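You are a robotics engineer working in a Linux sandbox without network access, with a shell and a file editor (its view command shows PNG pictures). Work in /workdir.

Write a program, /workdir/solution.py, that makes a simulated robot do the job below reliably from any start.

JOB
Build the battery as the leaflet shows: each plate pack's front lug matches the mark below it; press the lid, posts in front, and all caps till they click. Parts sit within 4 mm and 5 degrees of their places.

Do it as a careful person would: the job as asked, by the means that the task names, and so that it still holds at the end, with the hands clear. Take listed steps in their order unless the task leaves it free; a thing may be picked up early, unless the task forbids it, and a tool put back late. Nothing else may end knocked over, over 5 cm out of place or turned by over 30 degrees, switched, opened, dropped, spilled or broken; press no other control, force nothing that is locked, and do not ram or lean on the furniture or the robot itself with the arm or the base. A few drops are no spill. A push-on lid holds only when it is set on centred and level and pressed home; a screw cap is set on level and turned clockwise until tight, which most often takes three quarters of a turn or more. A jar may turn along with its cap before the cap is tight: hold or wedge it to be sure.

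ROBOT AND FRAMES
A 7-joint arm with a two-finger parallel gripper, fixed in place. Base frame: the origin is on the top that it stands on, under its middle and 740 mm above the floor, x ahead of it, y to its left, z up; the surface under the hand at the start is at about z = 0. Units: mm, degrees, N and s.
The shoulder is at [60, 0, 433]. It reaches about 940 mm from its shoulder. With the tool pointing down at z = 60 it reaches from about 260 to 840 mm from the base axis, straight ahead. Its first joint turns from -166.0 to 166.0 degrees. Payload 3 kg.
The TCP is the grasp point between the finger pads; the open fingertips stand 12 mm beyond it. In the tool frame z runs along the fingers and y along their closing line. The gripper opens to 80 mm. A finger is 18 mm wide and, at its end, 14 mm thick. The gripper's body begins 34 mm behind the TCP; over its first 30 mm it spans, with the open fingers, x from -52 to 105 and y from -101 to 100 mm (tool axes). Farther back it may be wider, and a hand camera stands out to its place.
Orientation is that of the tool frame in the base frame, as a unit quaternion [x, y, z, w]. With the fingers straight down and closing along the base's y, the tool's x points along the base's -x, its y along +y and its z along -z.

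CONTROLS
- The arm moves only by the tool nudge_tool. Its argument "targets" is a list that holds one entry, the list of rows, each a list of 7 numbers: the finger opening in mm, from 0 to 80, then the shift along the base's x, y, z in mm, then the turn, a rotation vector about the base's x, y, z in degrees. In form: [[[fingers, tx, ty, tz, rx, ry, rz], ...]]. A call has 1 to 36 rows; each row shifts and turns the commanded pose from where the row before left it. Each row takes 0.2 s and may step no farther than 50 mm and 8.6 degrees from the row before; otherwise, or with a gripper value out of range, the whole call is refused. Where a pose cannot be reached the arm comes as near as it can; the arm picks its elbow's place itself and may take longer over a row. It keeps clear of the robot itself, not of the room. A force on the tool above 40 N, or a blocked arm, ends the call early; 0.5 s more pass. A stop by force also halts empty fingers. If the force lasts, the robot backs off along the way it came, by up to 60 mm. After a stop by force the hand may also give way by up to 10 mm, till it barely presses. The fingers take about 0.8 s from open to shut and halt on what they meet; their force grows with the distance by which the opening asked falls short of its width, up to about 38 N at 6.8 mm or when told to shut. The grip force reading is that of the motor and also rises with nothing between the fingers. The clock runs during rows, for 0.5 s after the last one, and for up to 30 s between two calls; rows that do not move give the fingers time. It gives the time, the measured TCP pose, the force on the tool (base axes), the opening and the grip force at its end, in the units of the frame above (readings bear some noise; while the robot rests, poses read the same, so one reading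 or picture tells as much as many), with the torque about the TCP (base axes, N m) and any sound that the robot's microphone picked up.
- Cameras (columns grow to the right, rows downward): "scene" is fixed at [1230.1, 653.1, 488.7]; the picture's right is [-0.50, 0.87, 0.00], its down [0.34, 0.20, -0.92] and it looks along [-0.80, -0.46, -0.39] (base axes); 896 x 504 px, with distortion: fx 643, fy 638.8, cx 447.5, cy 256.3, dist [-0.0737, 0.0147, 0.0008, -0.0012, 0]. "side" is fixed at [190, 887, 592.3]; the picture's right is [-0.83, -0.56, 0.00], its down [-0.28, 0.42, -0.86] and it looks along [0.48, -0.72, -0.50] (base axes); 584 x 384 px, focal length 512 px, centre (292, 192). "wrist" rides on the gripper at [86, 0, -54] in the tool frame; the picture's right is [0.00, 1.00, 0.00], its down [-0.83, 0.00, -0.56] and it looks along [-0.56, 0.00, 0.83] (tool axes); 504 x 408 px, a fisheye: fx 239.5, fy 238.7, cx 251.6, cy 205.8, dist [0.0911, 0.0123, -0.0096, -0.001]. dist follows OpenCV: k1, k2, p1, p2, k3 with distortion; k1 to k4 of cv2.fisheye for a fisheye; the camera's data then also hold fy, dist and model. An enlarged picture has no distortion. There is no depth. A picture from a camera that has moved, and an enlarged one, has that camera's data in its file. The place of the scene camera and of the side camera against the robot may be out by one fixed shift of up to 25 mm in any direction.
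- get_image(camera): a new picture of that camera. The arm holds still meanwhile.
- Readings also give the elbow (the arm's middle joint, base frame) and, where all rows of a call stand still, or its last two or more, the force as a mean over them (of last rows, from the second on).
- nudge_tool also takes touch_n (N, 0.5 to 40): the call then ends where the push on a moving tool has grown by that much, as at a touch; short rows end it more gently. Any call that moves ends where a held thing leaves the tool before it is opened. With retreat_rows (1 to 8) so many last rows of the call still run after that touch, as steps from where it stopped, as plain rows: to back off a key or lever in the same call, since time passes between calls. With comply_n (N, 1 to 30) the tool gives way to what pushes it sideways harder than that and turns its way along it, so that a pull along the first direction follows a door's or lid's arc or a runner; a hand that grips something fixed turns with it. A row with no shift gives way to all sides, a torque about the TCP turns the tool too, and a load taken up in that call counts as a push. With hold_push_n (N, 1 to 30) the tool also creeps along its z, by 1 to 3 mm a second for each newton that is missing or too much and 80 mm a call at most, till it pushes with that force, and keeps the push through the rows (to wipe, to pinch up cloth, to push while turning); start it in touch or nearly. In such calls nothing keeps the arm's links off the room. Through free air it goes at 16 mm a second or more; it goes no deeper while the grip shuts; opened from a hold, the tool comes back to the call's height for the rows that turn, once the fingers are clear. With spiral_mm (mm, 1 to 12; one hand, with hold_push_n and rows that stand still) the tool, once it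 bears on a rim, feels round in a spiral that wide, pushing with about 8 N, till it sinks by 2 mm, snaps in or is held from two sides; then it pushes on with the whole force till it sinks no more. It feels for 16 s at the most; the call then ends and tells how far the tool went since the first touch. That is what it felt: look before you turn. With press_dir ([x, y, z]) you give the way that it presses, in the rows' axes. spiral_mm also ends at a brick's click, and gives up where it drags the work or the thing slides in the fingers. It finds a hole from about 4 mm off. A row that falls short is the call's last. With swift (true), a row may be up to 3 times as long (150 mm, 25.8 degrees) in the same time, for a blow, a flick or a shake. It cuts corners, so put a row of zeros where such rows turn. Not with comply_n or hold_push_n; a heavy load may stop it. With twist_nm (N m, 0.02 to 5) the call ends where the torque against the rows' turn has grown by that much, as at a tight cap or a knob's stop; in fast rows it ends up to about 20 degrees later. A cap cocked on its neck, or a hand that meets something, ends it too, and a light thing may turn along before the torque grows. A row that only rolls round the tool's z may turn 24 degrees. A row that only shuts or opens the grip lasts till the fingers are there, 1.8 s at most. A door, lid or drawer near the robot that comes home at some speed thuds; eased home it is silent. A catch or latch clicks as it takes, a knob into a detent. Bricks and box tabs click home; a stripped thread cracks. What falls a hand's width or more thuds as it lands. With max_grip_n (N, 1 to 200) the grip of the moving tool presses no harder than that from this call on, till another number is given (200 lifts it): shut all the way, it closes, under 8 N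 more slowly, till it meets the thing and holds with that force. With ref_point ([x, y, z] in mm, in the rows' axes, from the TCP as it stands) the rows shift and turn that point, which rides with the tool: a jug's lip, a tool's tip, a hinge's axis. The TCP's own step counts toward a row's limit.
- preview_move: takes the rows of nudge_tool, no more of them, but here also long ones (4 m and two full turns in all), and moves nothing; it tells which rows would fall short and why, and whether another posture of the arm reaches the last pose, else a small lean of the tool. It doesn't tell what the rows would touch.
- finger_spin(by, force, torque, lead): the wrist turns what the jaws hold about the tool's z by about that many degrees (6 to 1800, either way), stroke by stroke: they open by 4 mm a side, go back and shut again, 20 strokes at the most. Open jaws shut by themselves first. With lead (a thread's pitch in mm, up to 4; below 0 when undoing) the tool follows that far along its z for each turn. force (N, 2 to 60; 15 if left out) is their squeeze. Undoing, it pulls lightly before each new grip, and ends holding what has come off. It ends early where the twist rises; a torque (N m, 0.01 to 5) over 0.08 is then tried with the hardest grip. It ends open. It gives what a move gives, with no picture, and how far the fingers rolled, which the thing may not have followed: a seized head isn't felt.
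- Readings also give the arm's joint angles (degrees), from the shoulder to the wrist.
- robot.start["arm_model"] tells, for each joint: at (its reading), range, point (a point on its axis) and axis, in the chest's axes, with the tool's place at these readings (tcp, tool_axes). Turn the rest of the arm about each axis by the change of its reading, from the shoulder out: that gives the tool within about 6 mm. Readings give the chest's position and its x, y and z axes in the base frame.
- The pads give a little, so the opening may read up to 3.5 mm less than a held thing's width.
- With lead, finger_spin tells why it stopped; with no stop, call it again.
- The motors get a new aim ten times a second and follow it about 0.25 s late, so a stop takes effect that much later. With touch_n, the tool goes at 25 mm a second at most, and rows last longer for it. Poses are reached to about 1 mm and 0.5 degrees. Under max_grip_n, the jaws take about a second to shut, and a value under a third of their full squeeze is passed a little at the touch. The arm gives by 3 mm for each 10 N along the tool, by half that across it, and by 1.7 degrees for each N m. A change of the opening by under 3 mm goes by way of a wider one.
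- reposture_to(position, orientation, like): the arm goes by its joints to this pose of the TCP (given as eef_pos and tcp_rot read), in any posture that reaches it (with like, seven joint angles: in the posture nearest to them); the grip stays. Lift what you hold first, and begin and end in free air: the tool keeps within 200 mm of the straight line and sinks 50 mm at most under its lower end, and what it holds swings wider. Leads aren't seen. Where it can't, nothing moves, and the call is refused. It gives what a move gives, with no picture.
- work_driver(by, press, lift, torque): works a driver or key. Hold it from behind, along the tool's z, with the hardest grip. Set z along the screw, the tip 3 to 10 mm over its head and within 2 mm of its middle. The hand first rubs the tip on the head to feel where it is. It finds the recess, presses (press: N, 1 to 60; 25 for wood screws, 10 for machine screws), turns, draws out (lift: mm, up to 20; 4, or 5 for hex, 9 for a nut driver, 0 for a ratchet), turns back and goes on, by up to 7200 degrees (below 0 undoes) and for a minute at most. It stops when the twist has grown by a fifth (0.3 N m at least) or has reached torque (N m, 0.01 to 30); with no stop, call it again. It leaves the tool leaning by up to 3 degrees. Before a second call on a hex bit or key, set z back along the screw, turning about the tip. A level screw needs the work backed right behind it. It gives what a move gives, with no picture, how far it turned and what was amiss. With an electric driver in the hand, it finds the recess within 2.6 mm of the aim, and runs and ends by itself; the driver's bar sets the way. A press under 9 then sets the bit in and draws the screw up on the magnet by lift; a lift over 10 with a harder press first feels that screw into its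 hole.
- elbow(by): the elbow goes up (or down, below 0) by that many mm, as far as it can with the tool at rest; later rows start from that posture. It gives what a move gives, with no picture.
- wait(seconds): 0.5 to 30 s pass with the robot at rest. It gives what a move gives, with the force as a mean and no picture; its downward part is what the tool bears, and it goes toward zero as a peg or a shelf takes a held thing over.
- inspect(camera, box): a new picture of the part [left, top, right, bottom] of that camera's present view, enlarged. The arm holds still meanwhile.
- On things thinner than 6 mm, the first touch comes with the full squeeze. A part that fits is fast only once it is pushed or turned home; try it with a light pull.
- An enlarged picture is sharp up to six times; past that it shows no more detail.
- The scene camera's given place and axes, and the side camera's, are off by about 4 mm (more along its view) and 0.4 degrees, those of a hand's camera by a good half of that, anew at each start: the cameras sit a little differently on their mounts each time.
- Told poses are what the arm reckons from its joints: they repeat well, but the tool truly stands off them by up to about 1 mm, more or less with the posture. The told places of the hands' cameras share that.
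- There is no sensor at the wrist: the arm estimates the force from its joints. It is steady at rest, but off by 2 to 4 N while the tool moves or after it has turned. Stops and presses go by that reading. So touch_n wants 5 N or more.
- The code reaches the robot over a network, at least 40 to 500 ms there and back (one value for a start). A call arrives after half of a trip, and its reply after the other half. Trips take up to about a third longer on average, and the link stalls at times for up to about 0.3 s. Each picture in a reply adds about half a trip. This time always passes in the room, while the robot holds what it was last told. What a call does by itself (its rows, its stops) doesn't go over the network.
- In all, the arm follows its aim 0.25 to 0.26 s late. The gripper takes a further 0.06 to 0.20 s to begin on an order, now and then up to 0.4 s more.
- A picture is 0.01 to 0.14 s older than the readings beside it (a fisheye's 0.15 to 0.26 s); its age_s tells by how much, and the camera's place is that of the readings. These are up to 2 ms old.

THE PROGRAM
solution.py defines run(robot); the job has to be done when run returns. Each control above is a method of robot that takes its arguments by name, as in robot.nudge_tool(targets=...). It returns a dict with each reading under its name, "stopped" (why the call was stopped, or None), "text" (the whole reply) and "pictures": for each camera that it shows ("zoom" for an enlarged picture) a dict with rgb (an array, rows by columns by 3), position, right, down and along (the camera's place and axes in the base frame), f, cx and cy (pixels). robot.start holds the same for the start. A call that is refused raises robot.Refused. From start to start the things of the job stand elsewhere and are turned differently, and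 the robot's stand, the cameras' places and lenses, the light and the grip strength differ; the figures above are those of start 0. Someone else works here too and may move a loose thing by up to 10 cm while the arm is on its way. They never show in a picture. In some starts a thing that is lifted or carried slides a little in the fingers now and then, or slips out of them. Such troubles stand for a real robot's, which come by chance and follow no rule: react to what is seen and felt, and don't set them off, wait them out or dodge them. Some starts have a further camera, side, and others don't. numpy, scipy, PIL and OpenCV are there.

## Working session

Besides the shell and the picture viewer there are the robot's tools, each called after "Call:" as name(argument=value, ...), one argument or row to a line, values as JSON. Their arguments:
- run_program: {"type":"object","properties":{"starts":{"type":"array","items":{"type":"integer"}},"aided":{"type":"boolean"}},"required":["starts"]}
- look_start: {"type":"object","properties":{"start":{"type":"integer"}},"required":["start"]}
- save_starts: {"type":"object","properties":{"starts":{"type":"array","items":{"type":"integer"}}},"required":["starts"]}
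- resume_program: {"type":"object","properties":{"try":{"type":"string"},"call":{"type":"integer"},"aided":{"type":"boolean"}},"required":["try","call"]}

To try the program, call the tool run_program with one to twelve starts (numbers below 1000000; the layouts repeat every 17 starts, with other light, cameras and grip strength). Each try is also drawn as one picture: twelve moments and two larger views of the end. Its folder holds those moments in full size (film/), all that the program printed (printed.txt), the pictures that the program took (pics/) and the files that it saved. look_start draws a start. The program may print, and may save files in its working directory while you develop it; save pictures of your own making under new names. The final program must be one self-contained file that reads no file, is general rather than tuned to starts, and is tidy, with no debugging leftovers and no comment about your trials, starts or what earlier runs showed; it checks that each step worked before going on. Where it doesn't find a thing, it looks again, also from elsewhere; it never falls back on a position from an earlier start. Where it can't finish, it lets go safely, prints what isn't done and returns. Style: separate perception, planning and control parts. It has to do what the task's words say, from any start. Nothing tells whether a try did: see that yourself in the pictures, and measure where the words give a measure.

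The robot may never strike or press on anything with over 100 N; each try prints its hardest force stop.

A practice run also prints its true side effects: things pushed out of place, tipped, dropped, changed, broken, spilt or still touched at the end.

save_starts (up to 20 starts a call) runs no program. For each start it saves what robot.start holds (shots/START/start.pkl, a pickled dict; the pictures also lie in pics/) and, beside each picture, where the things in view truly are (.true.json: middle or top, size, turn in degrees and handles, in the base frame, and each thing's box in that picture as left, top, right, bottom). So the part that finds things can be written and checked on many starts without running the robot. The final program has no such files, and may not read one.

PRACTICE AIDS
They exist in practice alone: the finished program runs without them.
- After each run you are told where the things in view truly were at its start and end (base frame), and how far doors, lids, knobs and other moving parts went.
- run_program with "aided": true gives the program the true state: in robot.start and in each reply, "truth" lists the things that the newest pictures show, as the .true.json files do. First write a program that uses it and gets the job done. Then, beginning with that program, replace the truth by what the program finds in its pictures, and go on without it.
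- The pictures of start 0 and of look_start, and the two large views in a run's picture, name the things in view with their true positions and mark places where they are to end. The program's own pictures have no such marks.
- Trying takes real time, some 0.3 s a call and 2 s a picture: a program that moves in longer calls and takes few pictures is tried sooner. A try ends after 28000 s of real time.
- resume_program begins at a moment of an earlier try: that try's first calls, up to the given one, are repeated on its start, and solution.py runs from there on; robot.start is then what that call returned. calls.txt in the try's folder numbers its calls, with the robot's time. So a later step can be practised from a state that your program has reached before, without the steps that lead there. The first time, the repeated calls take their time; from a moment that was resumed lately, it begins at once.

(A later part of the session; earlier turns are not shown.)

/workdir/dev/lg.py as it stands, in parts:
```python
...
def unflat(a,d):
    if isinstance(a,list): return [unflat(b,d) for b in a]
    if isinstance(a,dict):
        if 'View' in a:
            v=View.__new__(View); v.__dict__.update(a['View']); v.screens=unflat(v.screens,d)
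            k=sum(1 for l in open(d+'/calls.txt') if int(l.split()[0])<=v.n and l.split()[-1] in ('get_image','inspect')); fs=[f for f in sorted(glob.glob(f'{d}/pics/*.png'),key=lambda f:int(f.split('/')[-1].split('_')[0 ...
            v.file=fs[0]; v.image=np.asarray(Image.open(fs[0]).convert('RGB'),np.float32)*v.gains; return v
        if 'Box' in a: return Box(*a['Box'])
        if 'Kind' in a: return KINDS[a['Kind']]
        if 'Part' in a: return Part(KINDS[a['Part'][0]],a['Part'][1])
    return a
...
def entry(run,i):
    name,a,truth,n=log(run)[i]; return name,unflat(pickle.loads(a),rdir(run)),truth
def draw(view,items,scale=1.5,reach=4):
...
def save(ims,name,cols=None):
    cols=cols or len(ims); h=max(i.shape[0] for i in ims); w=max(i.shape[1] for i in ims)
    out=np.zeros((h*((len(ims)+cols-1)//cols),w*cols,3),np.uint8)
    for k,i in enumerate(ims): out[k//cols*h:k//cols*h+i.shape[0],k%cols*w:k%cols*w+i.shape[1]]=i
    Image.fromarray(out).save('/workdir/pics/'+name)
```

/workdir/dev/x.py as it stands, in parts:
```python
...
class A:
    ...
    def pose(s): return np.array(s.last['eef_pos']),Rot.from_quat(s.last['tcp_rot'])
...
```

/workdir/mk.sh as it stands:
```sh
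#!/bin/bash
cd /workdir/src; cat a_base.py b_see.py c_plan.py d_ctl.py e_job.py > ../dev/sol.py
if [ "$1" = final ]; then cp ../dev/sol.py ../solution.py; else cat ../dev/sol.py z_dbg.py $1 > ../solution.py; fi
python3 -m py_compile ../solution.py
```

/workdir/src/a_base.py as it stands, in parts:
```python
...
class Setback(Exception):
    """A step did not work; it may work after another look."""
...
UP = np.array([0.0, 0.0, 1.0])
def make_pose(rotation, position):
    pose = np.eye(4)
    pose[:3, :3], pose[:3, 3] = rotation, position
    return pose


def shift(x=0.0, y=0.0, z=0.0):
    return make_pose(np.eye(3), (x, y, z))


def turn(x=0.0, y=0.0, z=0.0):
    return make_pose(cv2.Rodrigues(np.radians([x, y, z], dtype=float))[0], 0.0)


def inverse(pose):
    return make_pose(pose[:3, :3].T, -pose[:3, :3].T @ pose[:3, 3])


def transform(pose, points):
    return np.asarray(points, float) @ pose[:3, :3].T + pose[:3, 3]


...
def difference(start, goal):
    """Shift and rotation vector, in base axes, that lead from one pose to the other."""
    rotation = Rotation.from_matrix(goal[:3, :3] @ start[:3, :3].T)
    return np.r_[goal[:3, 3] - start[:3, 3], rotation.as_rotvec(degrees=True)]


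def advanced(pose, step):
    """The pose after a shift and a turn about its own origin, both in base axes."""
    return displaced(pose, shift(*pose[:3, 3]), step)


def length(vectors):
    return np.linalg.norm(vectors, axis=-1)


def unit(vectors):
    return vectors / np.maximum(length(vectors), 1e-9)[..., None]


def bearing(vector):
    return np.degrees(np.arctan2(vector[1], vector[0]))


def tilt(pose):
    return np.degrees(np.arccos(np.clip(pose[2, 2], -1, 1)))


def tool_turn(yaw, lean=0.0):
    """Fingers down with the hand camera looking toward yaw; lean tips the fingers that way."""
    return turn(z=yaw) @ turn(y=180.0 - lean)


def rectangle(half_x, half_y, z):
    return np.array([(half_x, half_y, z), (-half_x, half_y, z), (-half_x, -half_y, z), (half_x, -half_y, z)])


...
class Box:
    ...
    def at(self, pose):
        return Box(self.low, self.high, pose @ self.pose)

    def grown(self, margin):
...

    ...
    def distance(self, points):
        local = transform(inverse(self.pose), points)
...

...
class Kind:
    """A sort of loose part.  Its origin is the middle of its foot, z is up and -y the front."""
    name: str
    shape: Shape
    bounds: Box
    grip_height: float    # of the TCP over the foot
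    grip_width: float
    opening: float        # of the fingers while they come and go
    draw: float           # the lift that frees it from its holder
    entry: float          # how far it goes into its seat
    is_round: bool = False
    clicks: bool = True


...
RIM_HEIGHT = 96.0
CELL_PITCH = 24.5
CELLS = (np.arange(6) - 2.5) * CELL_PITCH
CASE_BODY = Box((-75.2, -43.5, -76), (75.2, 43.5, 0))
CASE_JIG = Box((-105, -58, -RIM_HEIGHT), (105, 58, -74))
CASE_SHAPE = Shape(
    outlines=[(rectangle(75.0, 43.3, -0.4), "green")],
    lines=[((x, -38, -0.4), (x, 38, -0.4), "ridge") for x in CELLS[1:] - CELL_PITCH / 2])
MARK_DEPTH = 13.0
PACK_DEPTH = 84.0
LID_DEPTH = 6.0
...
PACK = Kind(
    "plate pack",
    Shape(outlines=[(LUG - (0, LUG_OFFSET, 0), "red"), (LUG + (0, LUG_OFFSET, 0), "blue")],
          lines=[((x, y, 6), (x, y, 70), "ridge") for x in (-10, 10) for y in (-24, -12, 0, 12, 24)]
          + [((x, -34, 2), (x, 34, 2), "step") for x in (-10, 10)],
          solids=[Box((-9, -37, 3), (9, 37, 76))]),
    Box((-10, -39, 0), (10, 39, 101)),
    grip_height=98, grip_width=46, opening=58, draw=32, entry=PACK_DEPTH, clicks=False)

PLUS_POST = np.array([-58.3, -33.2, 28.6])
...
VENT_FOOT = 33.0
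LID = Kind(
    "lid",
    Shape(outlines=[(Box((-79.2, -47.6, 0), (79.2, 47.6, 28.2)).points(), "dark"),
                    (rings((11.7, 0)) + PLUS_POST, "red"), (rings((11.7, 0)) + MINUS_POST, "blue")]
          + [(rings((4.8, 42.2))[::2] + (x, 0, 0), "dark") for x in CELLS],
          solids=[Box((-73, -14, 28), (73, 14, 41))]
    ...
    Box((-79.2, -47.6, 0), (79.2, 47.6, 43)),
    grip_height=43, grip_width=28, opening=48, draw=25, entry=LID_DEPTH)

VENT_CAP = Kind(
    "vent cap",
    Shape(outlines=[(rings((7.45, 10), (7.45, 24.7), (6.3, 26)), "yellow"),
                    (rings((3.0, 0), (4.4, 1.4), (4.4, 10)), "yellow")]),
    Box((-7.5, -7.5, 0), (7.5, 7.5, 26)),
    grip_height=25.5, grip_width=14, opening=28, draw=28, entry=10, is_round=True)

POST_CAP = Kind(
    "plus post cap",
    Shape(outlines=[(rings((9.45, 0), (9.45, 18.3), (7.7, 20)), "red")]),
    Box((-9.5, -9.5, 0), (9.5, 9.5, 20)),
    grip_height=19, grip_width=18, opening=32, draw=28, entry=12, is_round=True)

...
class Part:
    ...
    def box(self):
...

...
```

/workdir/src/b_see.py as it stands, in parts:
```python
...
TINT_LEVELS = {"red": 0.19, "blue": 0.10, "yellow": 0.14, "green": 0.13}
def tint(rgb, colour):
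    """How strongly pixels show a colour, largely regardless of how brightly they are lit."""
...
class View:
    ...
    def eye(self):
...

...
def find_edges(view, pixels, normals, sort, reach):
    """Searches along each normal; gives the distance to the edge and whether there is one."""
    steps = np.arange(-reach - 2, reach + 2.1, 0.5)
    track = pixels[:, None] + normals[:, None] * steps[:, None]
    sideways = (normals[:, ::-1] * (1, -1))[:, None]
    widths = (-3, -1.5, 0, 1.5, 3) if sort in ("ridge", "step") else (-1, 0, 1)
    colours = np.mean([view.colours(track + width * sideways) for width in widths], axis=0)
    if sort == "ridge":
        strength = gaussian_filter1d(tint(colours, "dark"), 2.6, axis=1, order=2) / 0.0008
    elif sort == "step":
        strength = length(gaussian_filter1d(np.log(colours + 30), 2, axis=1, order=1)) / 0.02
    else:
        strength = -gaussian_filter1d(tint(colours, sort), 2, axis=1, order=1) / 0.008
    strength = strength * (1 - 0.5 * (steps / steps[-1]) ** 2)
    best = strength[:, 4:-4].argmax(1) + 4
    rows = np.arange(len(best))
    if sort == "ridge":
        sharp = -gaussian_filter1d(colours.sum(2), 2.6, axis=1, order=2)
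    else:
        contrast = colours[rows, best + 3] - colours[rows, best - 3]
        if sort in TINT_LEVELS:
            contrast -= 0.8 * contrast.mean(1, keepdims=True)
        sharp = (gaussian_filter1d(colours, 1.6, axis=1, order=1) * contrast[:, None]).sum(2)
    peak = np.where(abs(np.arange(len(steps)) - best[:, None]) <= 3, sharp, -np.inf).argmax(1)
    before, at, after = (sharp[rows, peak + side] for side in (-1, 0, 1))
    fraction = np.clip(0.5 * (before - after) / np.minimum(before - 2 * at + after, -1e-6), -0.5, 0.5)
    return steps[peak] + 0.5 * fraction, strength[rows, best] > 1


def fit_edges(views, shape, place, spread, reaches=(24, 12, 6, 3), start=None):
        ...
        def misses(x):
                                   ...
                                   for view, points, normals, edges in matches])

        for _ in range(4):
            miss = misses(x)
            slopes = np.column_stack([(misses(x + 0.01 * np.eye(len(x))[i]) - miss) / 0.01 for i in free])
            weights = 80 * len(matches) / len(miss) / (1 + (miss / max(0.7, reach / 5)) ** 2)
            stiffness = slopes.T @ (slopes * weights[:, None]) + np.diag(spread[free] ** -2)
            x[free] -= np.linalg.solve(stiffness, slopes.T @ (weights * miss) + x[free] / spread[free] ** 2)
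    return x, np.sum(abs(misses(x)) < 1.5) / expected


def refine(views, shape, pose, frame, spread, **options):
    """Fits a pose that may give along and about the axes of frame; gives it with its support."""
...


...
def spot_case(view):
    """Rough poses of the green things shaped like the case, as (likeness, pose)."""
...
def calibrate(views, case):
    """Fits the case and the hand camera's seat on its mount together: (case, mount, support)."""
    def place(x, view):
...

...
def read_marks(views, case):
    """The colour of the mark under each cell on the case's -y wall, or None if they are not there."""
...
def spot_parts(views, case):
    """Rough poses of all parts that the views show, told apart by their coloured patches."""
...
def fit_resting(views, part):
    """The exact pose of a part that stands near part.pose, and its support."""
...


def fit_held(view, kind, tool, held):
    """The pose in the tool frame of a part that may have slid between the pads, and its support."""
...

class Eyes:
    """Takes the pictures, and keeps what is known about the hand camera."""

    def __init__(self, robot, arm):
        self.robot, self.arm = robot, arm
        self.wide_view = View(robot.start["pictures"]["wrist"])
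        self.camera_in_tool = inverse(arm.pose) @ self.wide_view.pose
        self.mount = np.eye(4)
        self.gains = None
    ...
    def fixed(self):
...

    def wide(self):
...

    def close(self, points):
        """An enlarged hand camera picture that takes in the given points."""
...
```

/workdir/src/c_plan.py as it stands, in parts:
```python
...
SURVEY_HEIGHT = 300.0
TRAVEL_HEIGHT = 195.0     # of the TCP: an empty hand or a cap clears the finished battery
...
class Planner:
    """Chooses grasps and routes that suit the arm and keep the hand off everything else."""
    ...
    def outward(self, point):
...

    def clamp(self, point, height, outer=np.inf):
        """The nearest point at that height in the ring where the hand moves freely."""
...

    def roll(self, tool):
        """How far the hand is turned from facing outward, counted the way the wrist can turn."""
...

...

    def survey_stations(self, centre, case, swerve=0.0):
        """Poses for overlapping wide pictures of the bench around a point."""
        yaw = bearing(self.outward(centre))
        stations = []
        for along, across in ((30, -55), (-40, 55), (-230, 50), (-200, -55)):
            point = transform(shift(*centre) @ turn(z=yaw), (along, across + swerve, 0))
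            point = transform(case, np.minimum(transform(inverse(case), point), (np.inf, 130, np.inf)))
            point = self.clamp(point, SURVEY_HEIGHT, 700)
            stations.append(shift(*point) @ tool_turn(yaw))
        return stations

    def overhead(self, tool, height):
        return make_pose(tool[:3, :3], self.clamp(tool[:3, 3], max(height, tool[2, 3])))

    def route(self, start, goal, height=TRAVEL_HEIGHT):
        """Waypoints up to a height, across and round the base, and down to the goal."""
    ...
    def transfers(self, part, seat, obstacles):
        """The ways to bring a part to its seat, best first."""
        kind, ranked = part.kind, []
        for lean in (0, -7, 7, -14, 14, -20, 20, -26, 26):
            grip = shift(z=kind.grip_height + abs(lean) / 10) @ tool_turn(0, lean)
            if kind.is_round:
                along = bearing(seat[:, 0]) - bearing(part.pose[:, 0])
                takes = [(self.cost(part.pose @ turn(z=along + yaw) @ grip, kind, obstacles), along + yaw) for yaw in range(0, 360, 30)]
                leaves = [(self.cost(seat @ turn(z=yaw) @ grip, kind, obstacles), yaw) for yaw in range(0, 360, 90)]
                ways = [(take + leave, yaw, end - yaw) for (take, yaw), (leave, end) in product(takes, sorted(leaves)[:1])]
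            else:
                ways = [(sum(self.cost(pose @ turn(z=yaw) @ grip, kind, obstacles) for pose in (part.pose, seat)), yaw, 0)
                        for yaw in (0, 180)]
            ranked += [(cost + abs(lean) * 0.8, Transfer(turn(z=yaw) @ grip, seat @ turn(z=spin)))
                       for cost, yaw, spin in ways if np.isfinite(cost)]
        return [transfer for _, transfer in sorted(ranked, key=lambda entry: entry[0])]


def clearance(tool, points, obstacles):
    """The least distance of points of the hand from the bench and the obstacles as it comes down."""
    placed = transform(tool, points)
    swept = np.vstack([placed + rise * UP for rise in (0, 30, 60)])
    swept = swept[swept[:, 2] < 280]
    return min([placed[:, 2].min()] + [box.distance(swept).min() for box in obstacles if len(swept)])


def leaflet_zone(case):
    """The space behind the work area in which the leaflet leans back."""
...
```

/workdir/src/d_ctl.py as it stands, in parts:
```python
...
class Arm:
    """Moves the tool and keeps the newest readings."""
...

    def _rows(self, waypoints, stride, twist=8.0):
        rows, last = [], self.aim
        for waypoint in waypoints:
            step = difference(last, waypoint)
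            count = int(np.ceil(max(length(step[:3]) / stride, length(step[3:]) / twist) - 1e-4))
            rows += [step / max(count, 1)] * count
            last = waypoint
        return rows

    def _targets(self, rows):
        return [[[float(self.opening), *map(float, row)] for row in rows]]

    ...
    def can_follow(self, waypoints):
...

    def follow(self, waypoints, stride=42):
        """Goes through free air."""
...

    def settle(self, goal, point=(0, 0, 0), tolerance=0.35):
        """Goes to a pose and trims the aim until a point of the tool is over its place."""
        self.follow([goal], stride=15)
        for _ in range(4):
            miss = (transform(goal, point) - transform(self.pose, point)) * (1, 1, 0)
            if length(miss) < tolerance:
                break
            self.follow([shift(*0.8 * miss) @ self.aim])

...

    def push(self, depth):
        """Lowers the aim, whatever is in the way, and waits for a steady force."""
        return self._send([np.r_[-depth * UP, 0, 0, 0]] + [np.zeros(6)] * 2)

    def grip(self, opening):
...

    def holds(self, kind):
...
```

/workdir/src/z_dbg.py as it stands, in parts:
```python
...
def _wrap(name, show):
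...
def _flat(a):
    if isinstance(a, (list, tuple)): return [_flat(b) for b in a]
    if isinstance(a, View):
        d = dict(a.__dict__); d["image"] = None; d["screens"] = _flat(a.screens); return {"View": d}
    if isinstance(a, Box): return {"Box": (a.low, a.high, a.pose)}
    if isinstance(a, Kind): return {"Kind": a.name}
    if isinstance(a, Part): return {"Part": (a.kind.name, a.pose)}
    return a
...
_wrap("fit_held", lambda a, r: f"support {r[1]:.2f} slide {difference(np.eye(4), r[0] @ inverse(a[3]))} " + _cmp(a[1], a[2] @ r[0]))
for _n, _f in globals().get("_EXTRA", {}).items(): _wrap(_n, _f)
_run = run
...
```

```bash
cd /workdir; cat runs/009_start0/printed.txt | sed -E 's/ g[0-9.\/]+//; s/ nudge//' | cut -c1-190
```

```text
  #1 t1.8 n6 [540.1, 359.9, 229.1] F[-1.3, 0.1, -1.3] q[33, 24, 3, 116, -2, 38, 18] e[230, 117, 684]   
EXP first [ 0.1  -0.1  -0.9   0.34  0.06  0.15]
  #2 t7.3 n24 [540.3, 360.0, 230.2] F[-2.4, 1.3, -2.7] q[5, 29, 32, 115, -23, 42, -137] e[271, 64, 674]   
EXP turned [ 0.3   0.    0.2  -0.36  0.2  -0.13]
  #3 t12.8 n24 [539.8, 360.4, 229.8] F[-2.0, -0.3, -1.0] q[32, 24, 4, 116, -2, 38, 18] e[231, 117, 684]   
EXP back [-0.2   0.4  -0.2   0.15 -0.21  0.17]
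  #4 t18.1 n23 [519.9, 203.9, 225.3] F[-3.5, -0.4, -2.0] q[-4, 14, 27, 136, -13, 31, -147] e[212, 24, 719]   
EXP turned to 180 [-1.1  -0.1   0.3   0.   -0.    0.11]
  #5 t23.4 n23 [540.0, 360.2, 229.7] F[-1.4, -0.2, -0.4] q[32, 24, 4, 116, -2, 38, 18] e[230, 118, 685]   
EXP back [ 0.    0.2  -0.3   0.09  0.13  0.04]
  #6 t25.0 n1 [540.1, 360.1, 229.7] F[-1.7, 0.2, -0.3] q[32, 24, 4, 116, -2, 38, 18] e[230, 118, 685]   
  #7 t26.9 n6 [540.2, 360.4, 24.9] F[-1.2, -0.3, -0.2] q[34, 52, 2, 107, -4, 20, 20] e[305, 171, 562]   
EXP low [ 0.2   0.4  -0.1   0.09  0.13  0.04]
  #8 t28.3 n4 [540.3, 359.5, 12.3] F[1.0, -0.7, 2.9] q[34, 53, 2, 106, -4, 20, 20] e[310, 173, 552]  stopped in row 4: the force on the tool passed its limit at 40 N (the readings are from a
True
EXP touched [0. 0. 0. 0. 0. 0.]
  #9 t30.4 n7 [539.2, 360.8, 229.9] F[0.3, -0.3, -0.1] q[32, 24, 4, 116, -2, 38, 18] e[232, 117, 685]   
EXP after touch [-0.8   0.8  -0.1   0.23  0.04  0.04]
  #10 t32.2 n6 [539.9, 359.9, 25.0] F[-1.2, -0.2, 0.7] q[33, 52, 2, 107, -5, 20, 20] e[307, 170, 562]   
  #11 t33.8 n4 [539.8, 360.6, 12.6] F[-1.0, 0.6, 0.9] q[34, 54, 2, 106, -5, 20, 20] e[310, 173, 552]  stopped in row 4: TOUCH 
True
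EXP touched [-0.2   0.6   0.    0.09  0.13  0.04]
  #12 t35.0 n3 [539.8, 360.7, 12.6] F[-3.2, -0.8, 5.3] q[34, 54, 2, 106, -5, 20, 20] e[310, 173, 552]   
EXP push [-0.2   0.7   2.    0.11  0.02  0.04]
  #13 t36.3 n3 [539.8, 360.6, 12.6] F[-1.5, -0.3, 0.6] q[34, 54, 2, 106, -5, 20, 20] e[310, 173, 552]   
EXP relax [-0.2   0.6   0.    0.09  0.13  0.04]
  #14 t37.8 n1 [539.8, 360.7, 12.7] F[-0.1, 0.0, -0.3] q[34, 54, 2, 106, -5, 20, 20] e[310, 173, 552]   
EXP open [-0.2   0.7   0.1   0.11  0.02  0.04]
  #15 t39.8 n7 [539.4, 360.5, 229.9] F[-0.1, 0.1, -0.7] q[31, 24, 5, 116, -3, 38, 19] e[232, 115, 685]   
EXP after touch 2 [-0.6   0.5  -0.1   0.23  0.04  0.04]
  #16 t42.9 n12 [334.0, 106.2, 133.9] F[1.5, 0.6, -0.2] q[21, 10, 0, 171, 0, -2, 21] e[190, 51, 727]   
EXP near [-1.    1.2  -1.1  -0.   -0.11  0.11]
  #17 t45.9 n12 [539.3, 360.6, 229.7] F[1.1, 0.5, -1.0] q[33, 24, 3, 116, -2, 38, 18] e[230, 119, 685]   
EXP back [-0.7   0.6  -0.3   0.04 -0.23  0.04]
  #18 t49.0 n12 [284.3, 105.2, 134.2] F[1.0, 0.2, -1.1] q[23, 6, 4, 171, 24, 15, 3] e[166, 52, 737]   
EXP nearer [-0.7   0.2  -0.8   0.34 -0.11 -0.04]
  #19 t52.1 n12 [539.6, 360.6, 229.3] F[0.9, -0.7, -0.8] q[34, 25, 2, 116, -2, 38, 18] e[230, 120, 685]   
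EXP back [-0.4   0.6  -0.7  -0.02  0.11  0.04]
  #20 t55.9 n15 [539.6, 360.4, 229.4] F[0.7, -0.6, -1.3] q[34, 24, 2, 116, -1, 38, 18] e[230, 120, 685]   
EXP waited [-0.4   0.4  -0.6  -0.02  0.11  0.04]
  #21 t56.8 elbow n0 [539.6, 360.4, 229.4] F[0.7, -0.6, -1.1] q[34, 24, 2, 116, -1, 38, 18] e[230, 120, 685]   {'out of reach, approached as far as the arm can': 'row 1'}
time: 56.8
eef_pos: [539.6, 360.4, 229.4]
tcp_rot: [-0.174, 0.985, 0.0, -0.001]
ft_force: [0.7, -0.6, -1.1]
moment: [0.22, 0.11, -0.22]
finger_gap: 58.4
grasp_force: 0.2
joint angles: [34.0, 24.9, 2.9, 116.4, -1.9, 38.7, 18.2]
elbow: [230.0, 120.1, 685.0]
out of reach, approached as far as the arm can: row 1
chest position: [-0.1, -0.1, 433.0]
chest axes: [[1.0, 0.0, 0.0], [0.0, 1.0, 0.0], [0.0, 0.0, 1.0]]
stops so far: 1, the hardest at 40 N
EXP elbow [-0.4   0.4  -0.6  -0.02  0.11  0.04]
  #22 t58.1 n3 [492.9, 343.4, 229.6] F[2.3, 1.1, -1.1] q[34, 18, 3, 126, -2, 34, 19] e[204, 106, 706]   
EXP moved [-0.12  0.5  -0.4  -0.    0.    0.04]
  #23 t59.3 repos n0 [540.2, 360.1, 229.4] F[0.4, 1.5, -2.8] q[35, 25, 1, 116, 0, 39, 17] e[228, 123, 685]   
time: 59.3
eef_pos: [540.2, 360.1, 229.4]
tcp_rot: [-0.174, 0.985, 0.0, -0.002]
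ft_force: [0.4, 1.5, -2.8]
moment: [-0.27, 0.06, -0.09]
finger_gap: 58.4
grasp_force: 0.1
joint angles: [35.8, 25.0, 1.1, 116.3, -0.6, 39.0, 17.3]
elbow: [228.1, 123.0, 685.1]
chest position: [-0.1, -0.1, 433.0]
chest axes: [[1.0, 0.0, 0.0], [0.0, 1.0, 0.0], [0.0, 0.0, 1.0]]
stops so far: 1, the hardest at 40 N
EXP reposture [ 0.2   0.1  -0.6  -0.04  0.23  0.04]
  #24 t60.5 n3 [492.6, 342.9, 230.4] F[1.3, 0.9, -2.3] q[36, 18, 1, 127, 0, 34, 19] e[201, 108, 707]   
EXP moved [-0.42  0.    0.4  -0.    0.    0.04]
real 24 cpu 1
                                                                                                                                                                                              
```

```bash
cd /workdir; grep -n "{" runs/008_start0/printed.txt | cut -c1-300; grep '#8 ' runs/009_start0/printed.txt | cut -c100-600; sed -n '/#133 /,/#144 /p' runs/008_start0/printed.txt | sed -E 's/ g[0-9.\/]+//; s/ nudge//' | cut -c1-170
```

```text
[310, 173, 552]  stopped in row 4: the force on the tool passed its limit at 40 N (the readings are from after the stop); the commanded pose is now the measured one 
  #133 t185.9 n12 [593.6, 205.2, 227.9] F[2.8, 2.4, -3.8] q[52, 31, -34, 110, 25, 59, 2] e[235, 148, 665] held [-11.   -0.1  46.6] tilt 0  
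fit_held[25] @134 (0.5s) support 0.84 slide [-0.38 -1.18  0.09 -0.13  0.19 -0.21] plate pack mid [594.3 204.2 179. ] yaw 1.1 tilt 0.3 | ERR [ 1.3 -0.8 -1. ] true yaw 1.0 
  #135 t187.8 n2 [593.1, 206.3, 227.4] F[2.4, 2.3, -4.2] q[52, 31, -34, 110, 25, 59, 2] e[234, 148, 666] held [-11.5   0.   47. ] tilt 0  
  #136 t189.0 n3 [593.6, 206.1, 199.7] F[2.5, 0.1, -3.2] q[50, 34, -33, 110, 27, 56, 1] e[244, 155, 653] held [-10.9   0.2  46.4] tilt 0  
  #137 t190.1 n2 [595.8, 206.3, 199.5] F[2.4, 0.8, -3.3] q[50, 35, -33, 109, 27, 56, 1] e[245, 155, 652] held [-10.9   0.   47.3] tilt 0  
  #138 t191.1 n2 [596.6, 205.8, 199.4] F[2.4, 0.8, -3.8] q[50, 35, -33, 109, 27, 57, 1] e[245, 155, 651] held [-11.    0.5  47.1] tilt 0  
  #139 t192.2 n2 [596.7, 205.9, 199.5] F[2.6, 0.7, -3.6] q[50, 35, -33, 109, 27, 57, 1] e[245, 155, 651] held [-11.    0.4  47.2] tilt 0  
  #140 t197.0 n19 [597.4, 206.0, 110.9] F[-1.4, -1.2, -3.8] q[47, 45, -28, 106, 33, 50, -2] e[277, 176, 602] held [-11.1   0.2  46.6] tilt 0 stopped in row 19: TOUCH 
  #141 t198.2 n3 [597.4, 206.0, 110.9] F[-1.6, -1.0, -4.0] q[47, 45, -28, 106, 33, 50, -2] e[277, 176, 602] held [-11.1   0.2  46.6] tilt 0  
  #142 t199.3 n1 [597.5, 206.1, 111.0] F[-1.4, -1.4, -1.0] q[47, 45, -28, 106, 33, 50, -2] e[277, 176, 602]   
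  #143 t200.6 n3 [596.7, 205.9, 135.5] F[-0.7, 1.4, -0.6] q[47, 42, -29, 108, 31, 51, -1] e[268, 171, 617]   
setback: no plate pack in sight
  #144 t202.6 n7 [605.8, 164.6, 299.2] F[0.9, 2.8, -1.1] q[54, 17, -38, 121, 14, 46, -15] e[192, 95, 715]   
```

```bash
cd /workdir/src && python3 - <<'E'
import re
def sub(f,a,b,n=1):
    s=open(f).read(); assert s.count(a)>=1,(f,a); open(f,'w').write(s.replace(a,b,n))
sub('a_base.py','''    outlines=[(rectangle(75.0, 43.3, -0.4), "green")],
    lines=[((x, -38, -0.4), (x, 38, -0.4), "ridge") for x in CELLS[1:] - CELL_PITCH / 2])''',
'''    outlines=[(np.vstack([rectangle(74.7, 43.0, 0), rectangle(75.2, 43.5, -0.5), rectangle(75.2, 43.5, -80)]), "green"),
              (rectangle(72.75, 41.0, -0.4), "dark")],
    lines=[((x, -38, -0.4), (x, 38, -0.4), "green ridge") for x in CELLS[1:] - CELL_PITCH / 2],
    solids=[CASE_JIG])''')
sub('b_see.py','''    widths = (-3, -1.5, 0, 1.5, 3) if sort in ("ridge", "step") else (-1, 0, 1)''','''    widths = (-3, -1.5, 0, 1.5, 3) if sort.endswith(("ridge", "step")) else (-1, 0, 1)''')
sub('b_see.py','''    if sort == "ridge":
        strength = gaussian_filter1d(tint(colours, "dark"), 2.6, axis=1, order=2) / 0.0008
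''','''    if sort.endswith("ridge"):
        strength = gaussian_filter1d(tint(colours, "dark"), 2.6, axis=1, order=2) / 0.0008
        if sort == "green ridge":
            strength *= tint(colours, "green") > TINT_LEVELS["green"] / 2
''')
sub('b_see.py','''    if sort == "ridge":
        sharp''','''    if sort.endswith("ridge"):
        sharp''')
sub('b_see.py','''    return x, np.sum(abs(misses(x)) < 1.5) / expected''','''    pixels_per_mm = np.concatenate([view.focal[0] / length(transform(place(x, view), points) - view.eye)
                                    for view, points, _, _ in matches])
    return x, np.sum(abs(misses(x)) < np.maximum(1.5, 0.6 * pixels_per_mm)) / expected''')
E
cd .. && ./mk.sh && cd dev && cat > t3.py <<'E'
from lg import *
ims=[]
n,a,t=entry(8,4); c,m,s=calibrate(*a); print(c[:3,3],bearing(c[:,0]),difference(np.eye(4),m),s)
c2,m2,s=calibrate(a[0][1:],a[1]); print(c2[:3,3],bearing(c2[:,0]),difference(np.eye(4),m2),s)
for v in a[0]: v.pose=v.pose@m
ims+=[draw(v,[(CASE_SHAPE,c)],1.6) for v in a[0]]
save(ims,'v1.png',2)
E
python3 t3.py
```

```text
[560.8  205.16  96.  ] 0.18089179945041883 [ 0.15 -1.93  0.45  0.09 -0.14  0.06] 0.8805147058823529
[560.82 204.86  96.  ] 0.49585456759676455 [-0.63 -1.92  0.48  0.08  0.05 -0.16] 0.8763769889840881
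```

View /workdir/pics/v1.png

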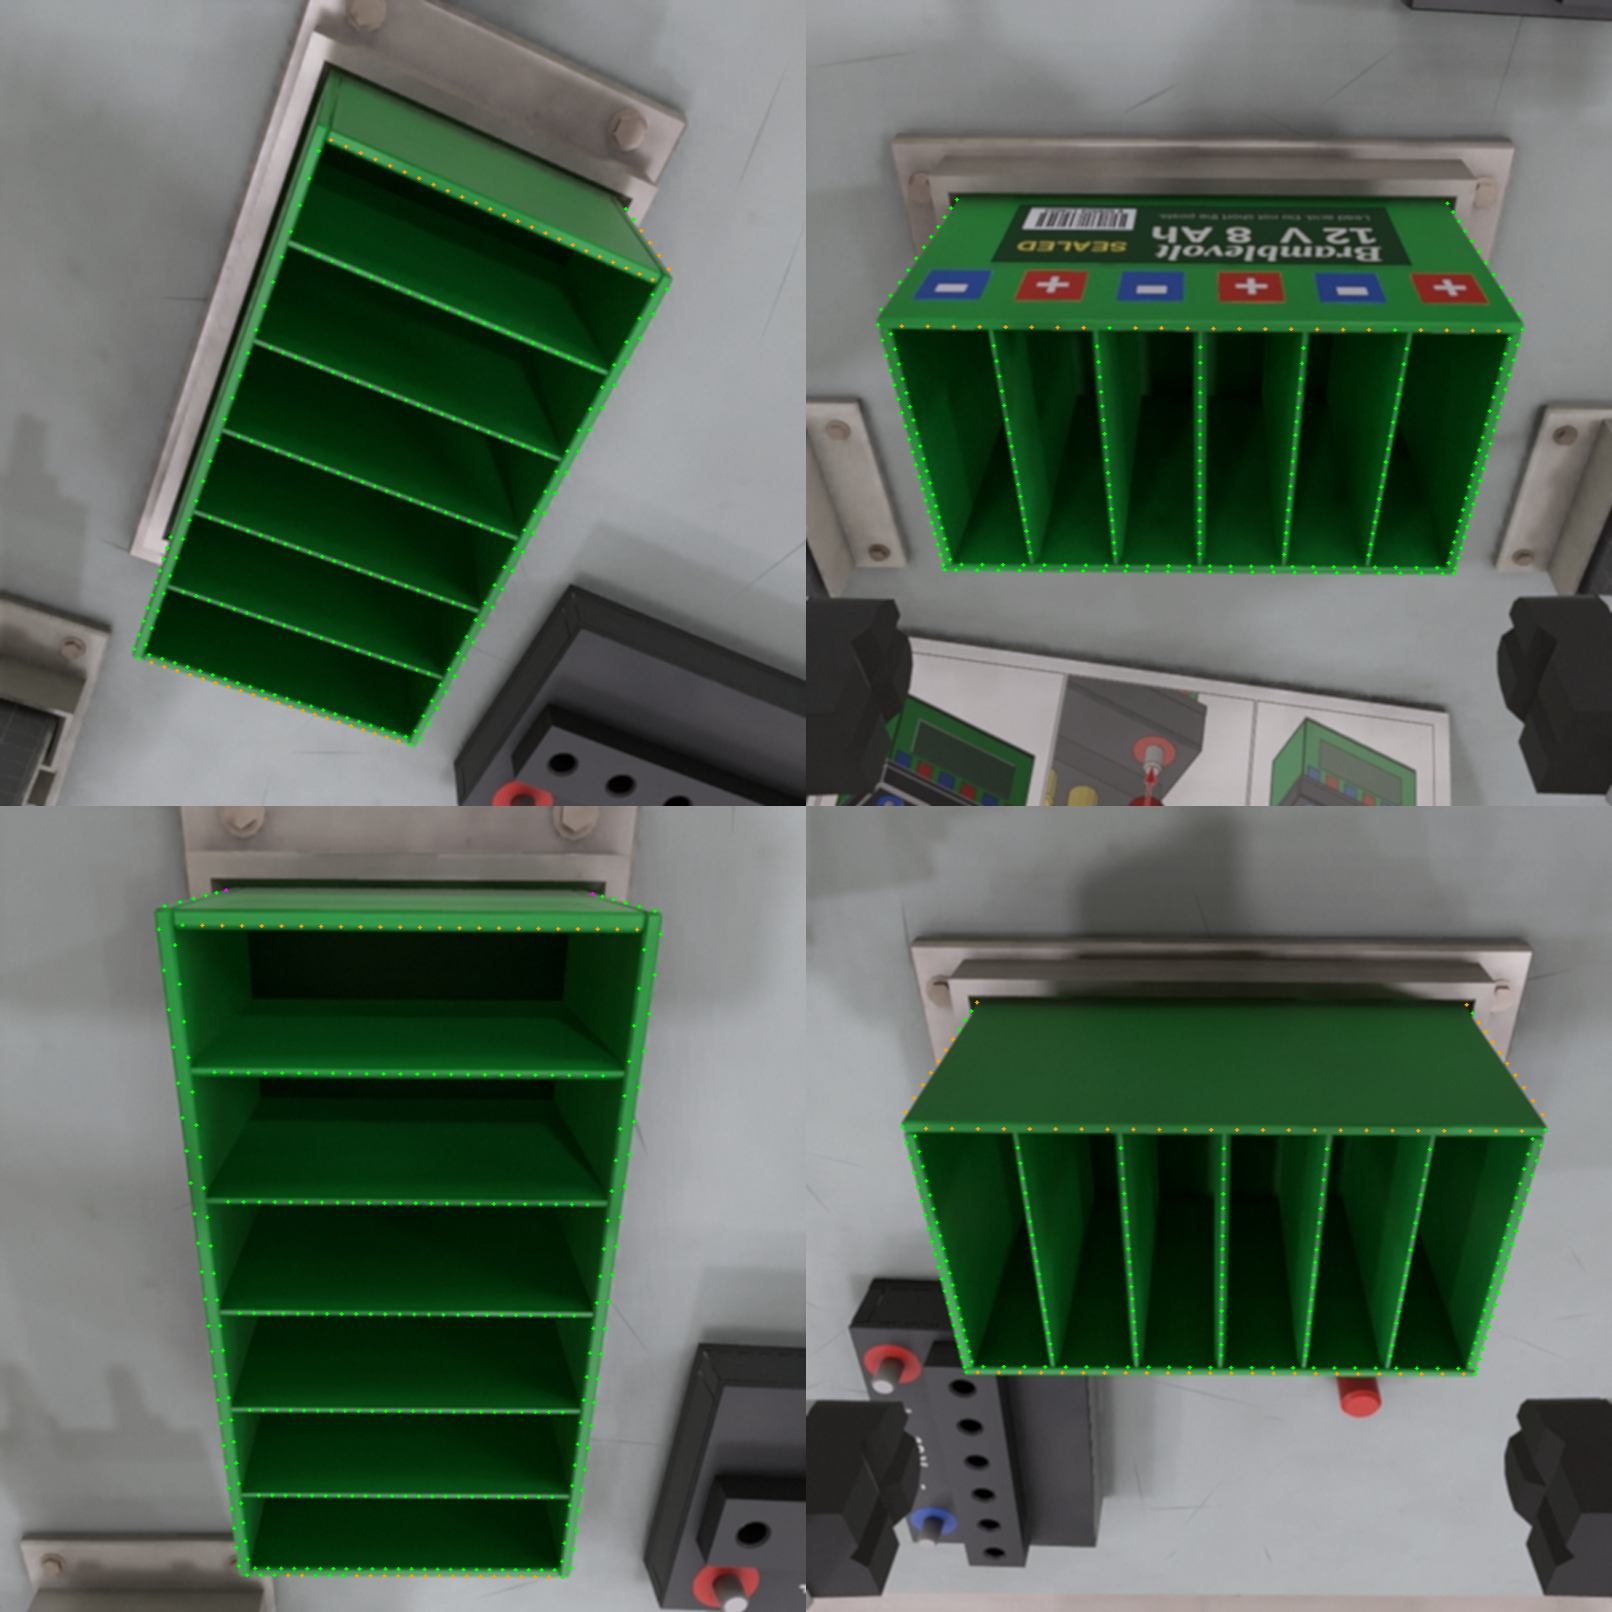

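```bash
cd /workdir/src && cat > ../dev/ed.py <<'E'
def sub(f,a,b,n=1):
    f='/workdir/src/'+f; s=open(f).read(); assert s.count(a)>=1,(f,a); open(f,'w').write(s.replace(a,b,n))
def between(f,a,b,new):
    """replace from the start of a up to (not including) b"""
    f='/workdir/src/'+f; s=open(f).read(); i=s.index(a); j=s.index(b,i+1) if b else len(s); open(f,'w').write(s[:i]+new+s[j:])
E
cd ../dev && python3 - <<'E'
from ed import *
between('d_ctl.py','    def _rows(','    def _targets(','''    def _rows(self, waypoints, stride, twist=8.0):
        """Rows through the waypoints, in whole tenths as the robot takes them."""
        rows, last = [], self.aim
        for waypoint in waypoints:
            step = difference(last, waypoint)
            for left in range(int(np.ceil(max(length(step[:3]) / stride, length(step[3:]) / twist))), 0, -1):
                rows.append((difference(last, waypoint) / left).round(1))
                last = advanced(last, rows[-1])
        return rows

''')
between('d_ctl.py','    def settle(','    def push(','''    def approach(self, goal, point=(0, 0, 0), tolerance=0.6):
        """Comes down to a pose, trimming the aim until a point of the tool is over its place."""
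        trim = np.zeros(3)
        for attempt in range(4):
            aim = shift(*trim) @ goal
            self.follow([shift(z=8) @ aim, shift(z=3) @ aim, aim], stride=15)
            miss = (transform(goal, point) - transform(self.pose, point)) * (1, 1, 0)
            if length(miss) < tolerance + 0.1 * attempt:
                break
            trim += 0.7 * miss

    def feel(self, way, force=8.0, stride=3.0):
        """Moves slowly by a vector; tells whether it touched something before the end."""
        return not self._send(self._rows([shift(*way) @ self.aim], stride), touch_n=force)

''')
between('c_plan.py','    def survey_stations(','    def overhead(','''    def survey_stations(self, case, swerve=0.0):
        """Poses for overlapping wide pictures of the bench around the case."""
        places = ((-230, 70), (-230, -110), (0, -130), (230, -110), (230, 70), (0, 60))
        points = [self.clamp(transform(case, (x + swerve, y - swerve, 0)), SURVEY_HEIGHT, 690) for x, y in places]
        return [shift(*point) @ tool_turn(bearing(self.outward(point)), -15) for point in points]

''')
sub('c_plan.py','grip = shift(z=kind.grip_height + abs(lean) / 10) @ tool_turn(0, lean)','grip = leaning_grip(kind.grip_height, lean)')
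sub('c_plan.py','def clearance(','''def leaning_grip(height, lean):
    """The tool over a part, leaning about the middle of the pads without dipping the fingertips."""
    return shift(z=height - 6 + abs(lean) / 8) @ tool_turn(0, lean) @ shift(z=-6)


def clearance(''')
sub('a_base.py','''    is_round: bool = False''','''    peek: tuple           # where it is held, back from and over the seat's mouth, to see both
    is_round: bool = False''')
sub('a_base.py','entry=PACK_DEPTH, clicks','entry=PACK_DEPTH, peek=(0, 32), clicks')
sub('a_base.py','entry=LID_DEPTH)','entry=LID_DEPTH, peek=(45, 32))')
sub('a_base.py','entry=10, is','entry=10, peek=(0, 26), is')
sub('a_base.py','entry=12, is','entry=12, peek=(0, 28), is')
sub('b_see.py','class Eyes:','''def fit_fixture(view, shape, pose):
    """The small level shift that lays a thing of known pose on its edges in this picture."""
    fitted, support = refine([view], shape, pose, pose, (1, 1, 0, 0, 0, 0.3), reaches=(8, 4, 2))
    return fitted @ inverse(pose) if support > 0.4 else np.eye(4), support


class Eyes:''')
E
cat > ../src/e_job.py <<'E'
# =============================================================================================
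# The job
# =============================================================================================

class Job:
    def __init__(self, robot):
        self.arm = Arm(robot)
        self.eyes = Eyes(robot, self.arm)
        self.planner = Planner(robot.start)
        self.case = self.marks = self.fixture = None
        self.loose, self.built, self.holders = [], [], []

    def go(self, goal, height=TRAVEL_HEIGHT):
        self.arm.follow(self.planner.route(self.arm.aim, goal, height))

    def obstacles(self, but=None):
        return ([CASE_BODY.at(self.case), CASE_JIG.at(self.case), leaflet_zone(self.case)] + self.holders
                + [part.box for part in self.loose if part is not but] + self.built)

    def find_case(self):
        arm, eyes, planner = self.arm, self.eyes, self.planner
        guesses = [guess for view in eyes.fixed() + [eyes.wide()] for guess in spot_case(view)]
        for _, guess in sorted(guesses, key=lambda entry: -entry[0])[:2]:
            middle = guess[:3, 3]
            station = planner.station(middle, bearing(planner.outward(middle)), SURVEY_HEIGHT, 110)
            height = max(arm.aim[2, 3], SURVEY_HEIGHT + 30)
            arm.follow(planner.route(arm.aim, make_pose(arm.aim[:3, :3], station[:3, 3]), height)[:-1])
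            self.go(station)
            likeness, case = max(spot_case(eyes.wide()), key=lambda entry: entry[0], default=(0, None))
            if likeness < 0.75:
                continue
            stations = [planner.station(case[:3, 3], bearing(case[:, 0]) + yaw, height, setback)
                        for yaw, height, setback in ((90, 195, 135), (-90, 195, 135), (0, 225, 86), (180, 225, 86))]
            stations = stations[:2] + [min(stations[2:], key=lambda tool: abs(planner.roll(tool)))]
            views = [eyes.close(CASE_BODY.at(case).grown(10).points(40))]
            for station in sorted(stations, key=planner.roll):
                self.go(station)
                views.append(eyes.close(Box((-88, -56, -25), (88, 56, 0)).at(case).points(40)))
            case, mount, support = calibrate(views, case)
            if support < 0.6:
                continue
            eyes.mount = eyes.mount @ mount
            for view in views:
                view.pose = view.pose @ mount
            for case in (case, case @ turn(z=180)):
                marks = read_marks(views, case)
                if marks:
                    self.case, self.marks = case, marks
                    self.fixture = CASE_SHAPE, case
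                    return
        raise Setback("the case was not found")

    def survey(self, swerve=0.0):
        views = []
        self.arm.opening = 80
        for station in self.planner.survey_stations(self.case, swerve):
            self.go(station)
            views.append(self.eyes.wide())
        parts = spot_parts(views, self.case)
        self.loose = [part for part in parts if CASE_BODY.at(self.case).grown((10, 10, 80)).distance(part.middle) > 0]

    def choose(self, part, seat):
        for transfer in self.planner.transfers(part, seat, self.obstacles(part))[:30]:
            take = part.pose @ transfer.grasp
            hover = shift(z=part.kind.draw) @ take
            leave = transfer.seat @ transfer.grasp
            there = self.planner.route(self.arm.aim, hover)
            back = self.planner.route(hover, leave, self.carry_height(part.kind))
            if self.arm.can_follow(there[:-2:5] + there[-2:] + [take, hover] + back[:-2:5] + back[-2:]):
                return transfer
        raise Setback(f"no way to grasp the {part.kind.name}")

    def carry_height(self, kind):
        return max(TRAVEL_HEIGHT, RIM_HEIGHT + 35 + kind.grip_height)

    def pick(self, part, seat):
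        arm, kind = self.arm, part.kind
        if tilt(part.pose) > 20 or abs(part.pose[2, 3]) > 20:
            raise Setback("odd pose")
        part.pose = shift(*transform(part.pose, (0, 0, kind.grip_height))) @ turn(z=bearing(part.pose[:, 0])) @ shift(z=-kind.grip_height)
        transfer = self.choose(part, seat)
        arm.opening = kind.opening + 12
        views = []
        hover = shift(z=kind.draw) @ part.pose @ transfer.grasp
        self.go(self.planner.overhead(hover, TRAVEL_HEIGHT + 20))
        for stage in range(2):
            corners = np.vstack([corners for corners, _ in kind.shape.outlines])
            views.append(self.eyes.close(Box(corners.min(0), corners.max(0), part.pose).grown(8).points(40)))
            pose, support = fit_resting(views, part)
            if support < 0.5:
                raise Setback(f"the {kind.name} is not where it was")
            part.pose = pose
            take = part.pose @ transfer.grasp
            if stage == 0:
                arm.follow([shift(z=kind.draw) @ take], stride=30)
        arm.opening = kind.opening
        arm.approach(shift(z=16) @ take, tolerance=1.0)
        if arm.feel((take[2, 3] - arm.pose[2, 3]) * UP, 10):
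            raise Setback("the fingers met something")
        arm.grip(0)
        if not arm.holds(kind):
            arm.grip(kind.opening)
            raise Setback(f"the fingers missed the {kind.name}")
        held = inverse(arm.pose) @ part.pose
        held = shift(y=-transform(held, (0, 0, kind.grip_height))[1]) @ held
        arm.follow([shift(z=kind.draw) @ arm.aim], stride=10)
        return held, transfer.seat

    def insert(self, kind, held, place):
        arm = self.arm
        back = unit((place @ inverse(held))[:3, 0] * (1, 1, 0))
        above = shift(*(kind.entry + kind.peek[1]) * UP - kind.peek[0] * back) @ place
        self.go(above @ inverse(held), self.carry_height(kind))
        for attempt in range(3):
            if not arm.holds(kind):
                raise Setback(f"the {kind.name} slipped out")
            mouth = Box((-42, -48, kind.entry), (42, 48, kind.entry), place)
            view = self.eyes.close(np.vstack([kind.bounds.grown(8).at(arm.pose @ held).points(40), mouth.points()]))
            held, support = fit_held(view, kind, arm.pose, held)
            view.screens += [box.grown(1) for box in self.built if box.high[0] < 10] + [kind.bounds.grown(1).at(arm.pose @ held)]
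            seat = fit_fixture(view, *self.fixture)[0] @ place
            arm.follow([shift(z=kind.entry + kind.peek[1]) @ seat @ inverse(held)], stride=15)
            arm.approach(shift(z=kind.entry + 4) @ seat @ inverse(held), held[:3, 3])
            rest, clicks = arm.force[2], arm.clicks
            arm.feel(-(kind.entry + 7) * UP)
            if not arm.holds(kind):
                raise Setback(f"the {kind.name} slipped out")
            short = (arm.pose @ held)[2, 3] - seat[2, 3]
            print("short", short)
            if short < 4:
                for _ in range(10):
                    if not kind.clicks or arm.clicks > clicks or arm.force[2] - rest > 28:
                        break
                    arm.push(2)
                if not kind.clicks or arm.clicks > clicks:
                    arm.push(arm.aim[2, 3] - arm.pose[2, 3])
                    arm.grip(kind.opening)
                    arm.follow([shift(z=25) @ arm.aim], stride=15)
                    return
            arm.follow([shift(z=above[2, 3] - seat[2, 3] - short) @ arm.pose, above @ inverse(held)], stride=10)
        raise Setback(f"the {kind.name} does not go in")

    def fit(self, kind, seat):
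        for attempt in range(3):
            try:
                parts = [part for part in self.loose if part.kind is kind]
                if not parts:
                    raise Setback(f"no {kind.name} in sight")
                part = min(parts, key=lambda p: (not kind.is_round and p.pose[:3, 1] @ seat[:3, 1] < 0,
                                                 abs(length(self.planner.outward(p.middle)) - 500)))
                held, turned = self.pick(part, seat)
                self.loose.remove(part)
                self.insert(kind, held, turned)
                print("DONE", kind.name)
                return
            except Setback as setback:
                print("setback:", setback)
                if self.arm.holds(kind):
                    raise
                self.survey()
        raise Setback(kind.name)

    def build(self):
        self.find_case()
        self.survey()
        for part in self.loose:
            if part.kind is PACK:
                self.holders.append(Box((-15, -45, -10), (15, 45, 24)).at(shift(*part.middle[:2], 6) @ turn(z=bearing(part.pose[:, 0]))))
        for colour in ("red", "blue"):
            for x, mark in zip(CELLS, self.marks):
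                if mark == colour:
                    seat = self.case @ shift(x, 0, -PACK_DEPTH) @ turn(z=0 if mark == "red" else 180)
                    self.fit(PACK, seat)
                    self.built.append(Box((-7.5, -23, 80), (7.5, 23, 101), seat))
        lid = self.case @ shift(z=-LID_DEPTH)
        self.fit(LID, lid)
        self.built = [Box((-79.2, -47.6, 0), (79.2, 47.6, 28.2), lid), Box((-73.5, -14, 28), (73.5, 14, 43), lid)]
        self.fixture = LID.shape, lid
        for x in CELLS:
            seat = lid @ shift(x, 0, VENT_FOOT)
            self.fit(VENT_CAP, seat)
            self.built.append(VENT_CAP.bounds.at(seat))
        self.fit(POST_CAP, lid @ shift(*PLUS_POST))
        self.arm.follow([shift(z=100) @ self.arm.aim])


def run(robot):
    try:
        Job(robot).build()
    except Setback as setback:
        print("Not done:", setback)
E
python3 - <<'E'
from ed import *
sub('d_ctl.py','return self._send([np.r_[-depth * UP, 0, 0, 0]] + [np.zeros(6)] * 2)','return self._send([np.r_[-depth * UP, 0, 0, 0].round(1)] + [np.zeros(6)] * 2)')
sub('z_dbg.py','for _n, _f in globals()','''_wrap("fit_fixture", lambda a, r: f"support {r[1]:.2f} moved {difference(a[2], r[0] @ a[2])[[0, 1, 5]]}")
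_sd = Arm._send
def _send(s, rows, **k):
    r = _sd(s, rows, **k); e = difference(s.aim, s.pose)
    if length(e[:2]) > 1.5 or length(e[3:]) > 0.8: print("   aimerr", e.round(1))
    return r
Arm._send = _send
for _n, _f in globals()''')
sub('z_dbg.py','''    if isinstance(a, Kind)''','''    if isinstance(a, Shape): return {"Shape": "case" if a is CASE_SHAPE else "lid"}
    if isinstance(a, Kind)''')
s=open('lg.py').read(); open('lg.py','w').write(s.replace("        if 'Kind' in a","        if 'Shape' in a: return CASE_SHAPE if a['Shape']=='case' else LID.shape\n        if 'Kind' in a"))
E
cat > ../sum.sh <<'E'
#!/bin/bash
# short digest of runs: sum.sh 010 011 ...
for r in "$@"; do f=$(ls -d /workdir/runs/${r}_*)/printed.txt; echo "== $f $(grep -c '^DONE' $f) done; $(grep -c aimerr $f) aimerr"; grep -E 'setback|Not done|CRASH|Error|limit|blocked|calibrate|reach|thud|left the' $f | cut -c1-${W:-200}; done
E
chmod +x ../sum.sh; ../mk.sh
```

```text
(no output)
```

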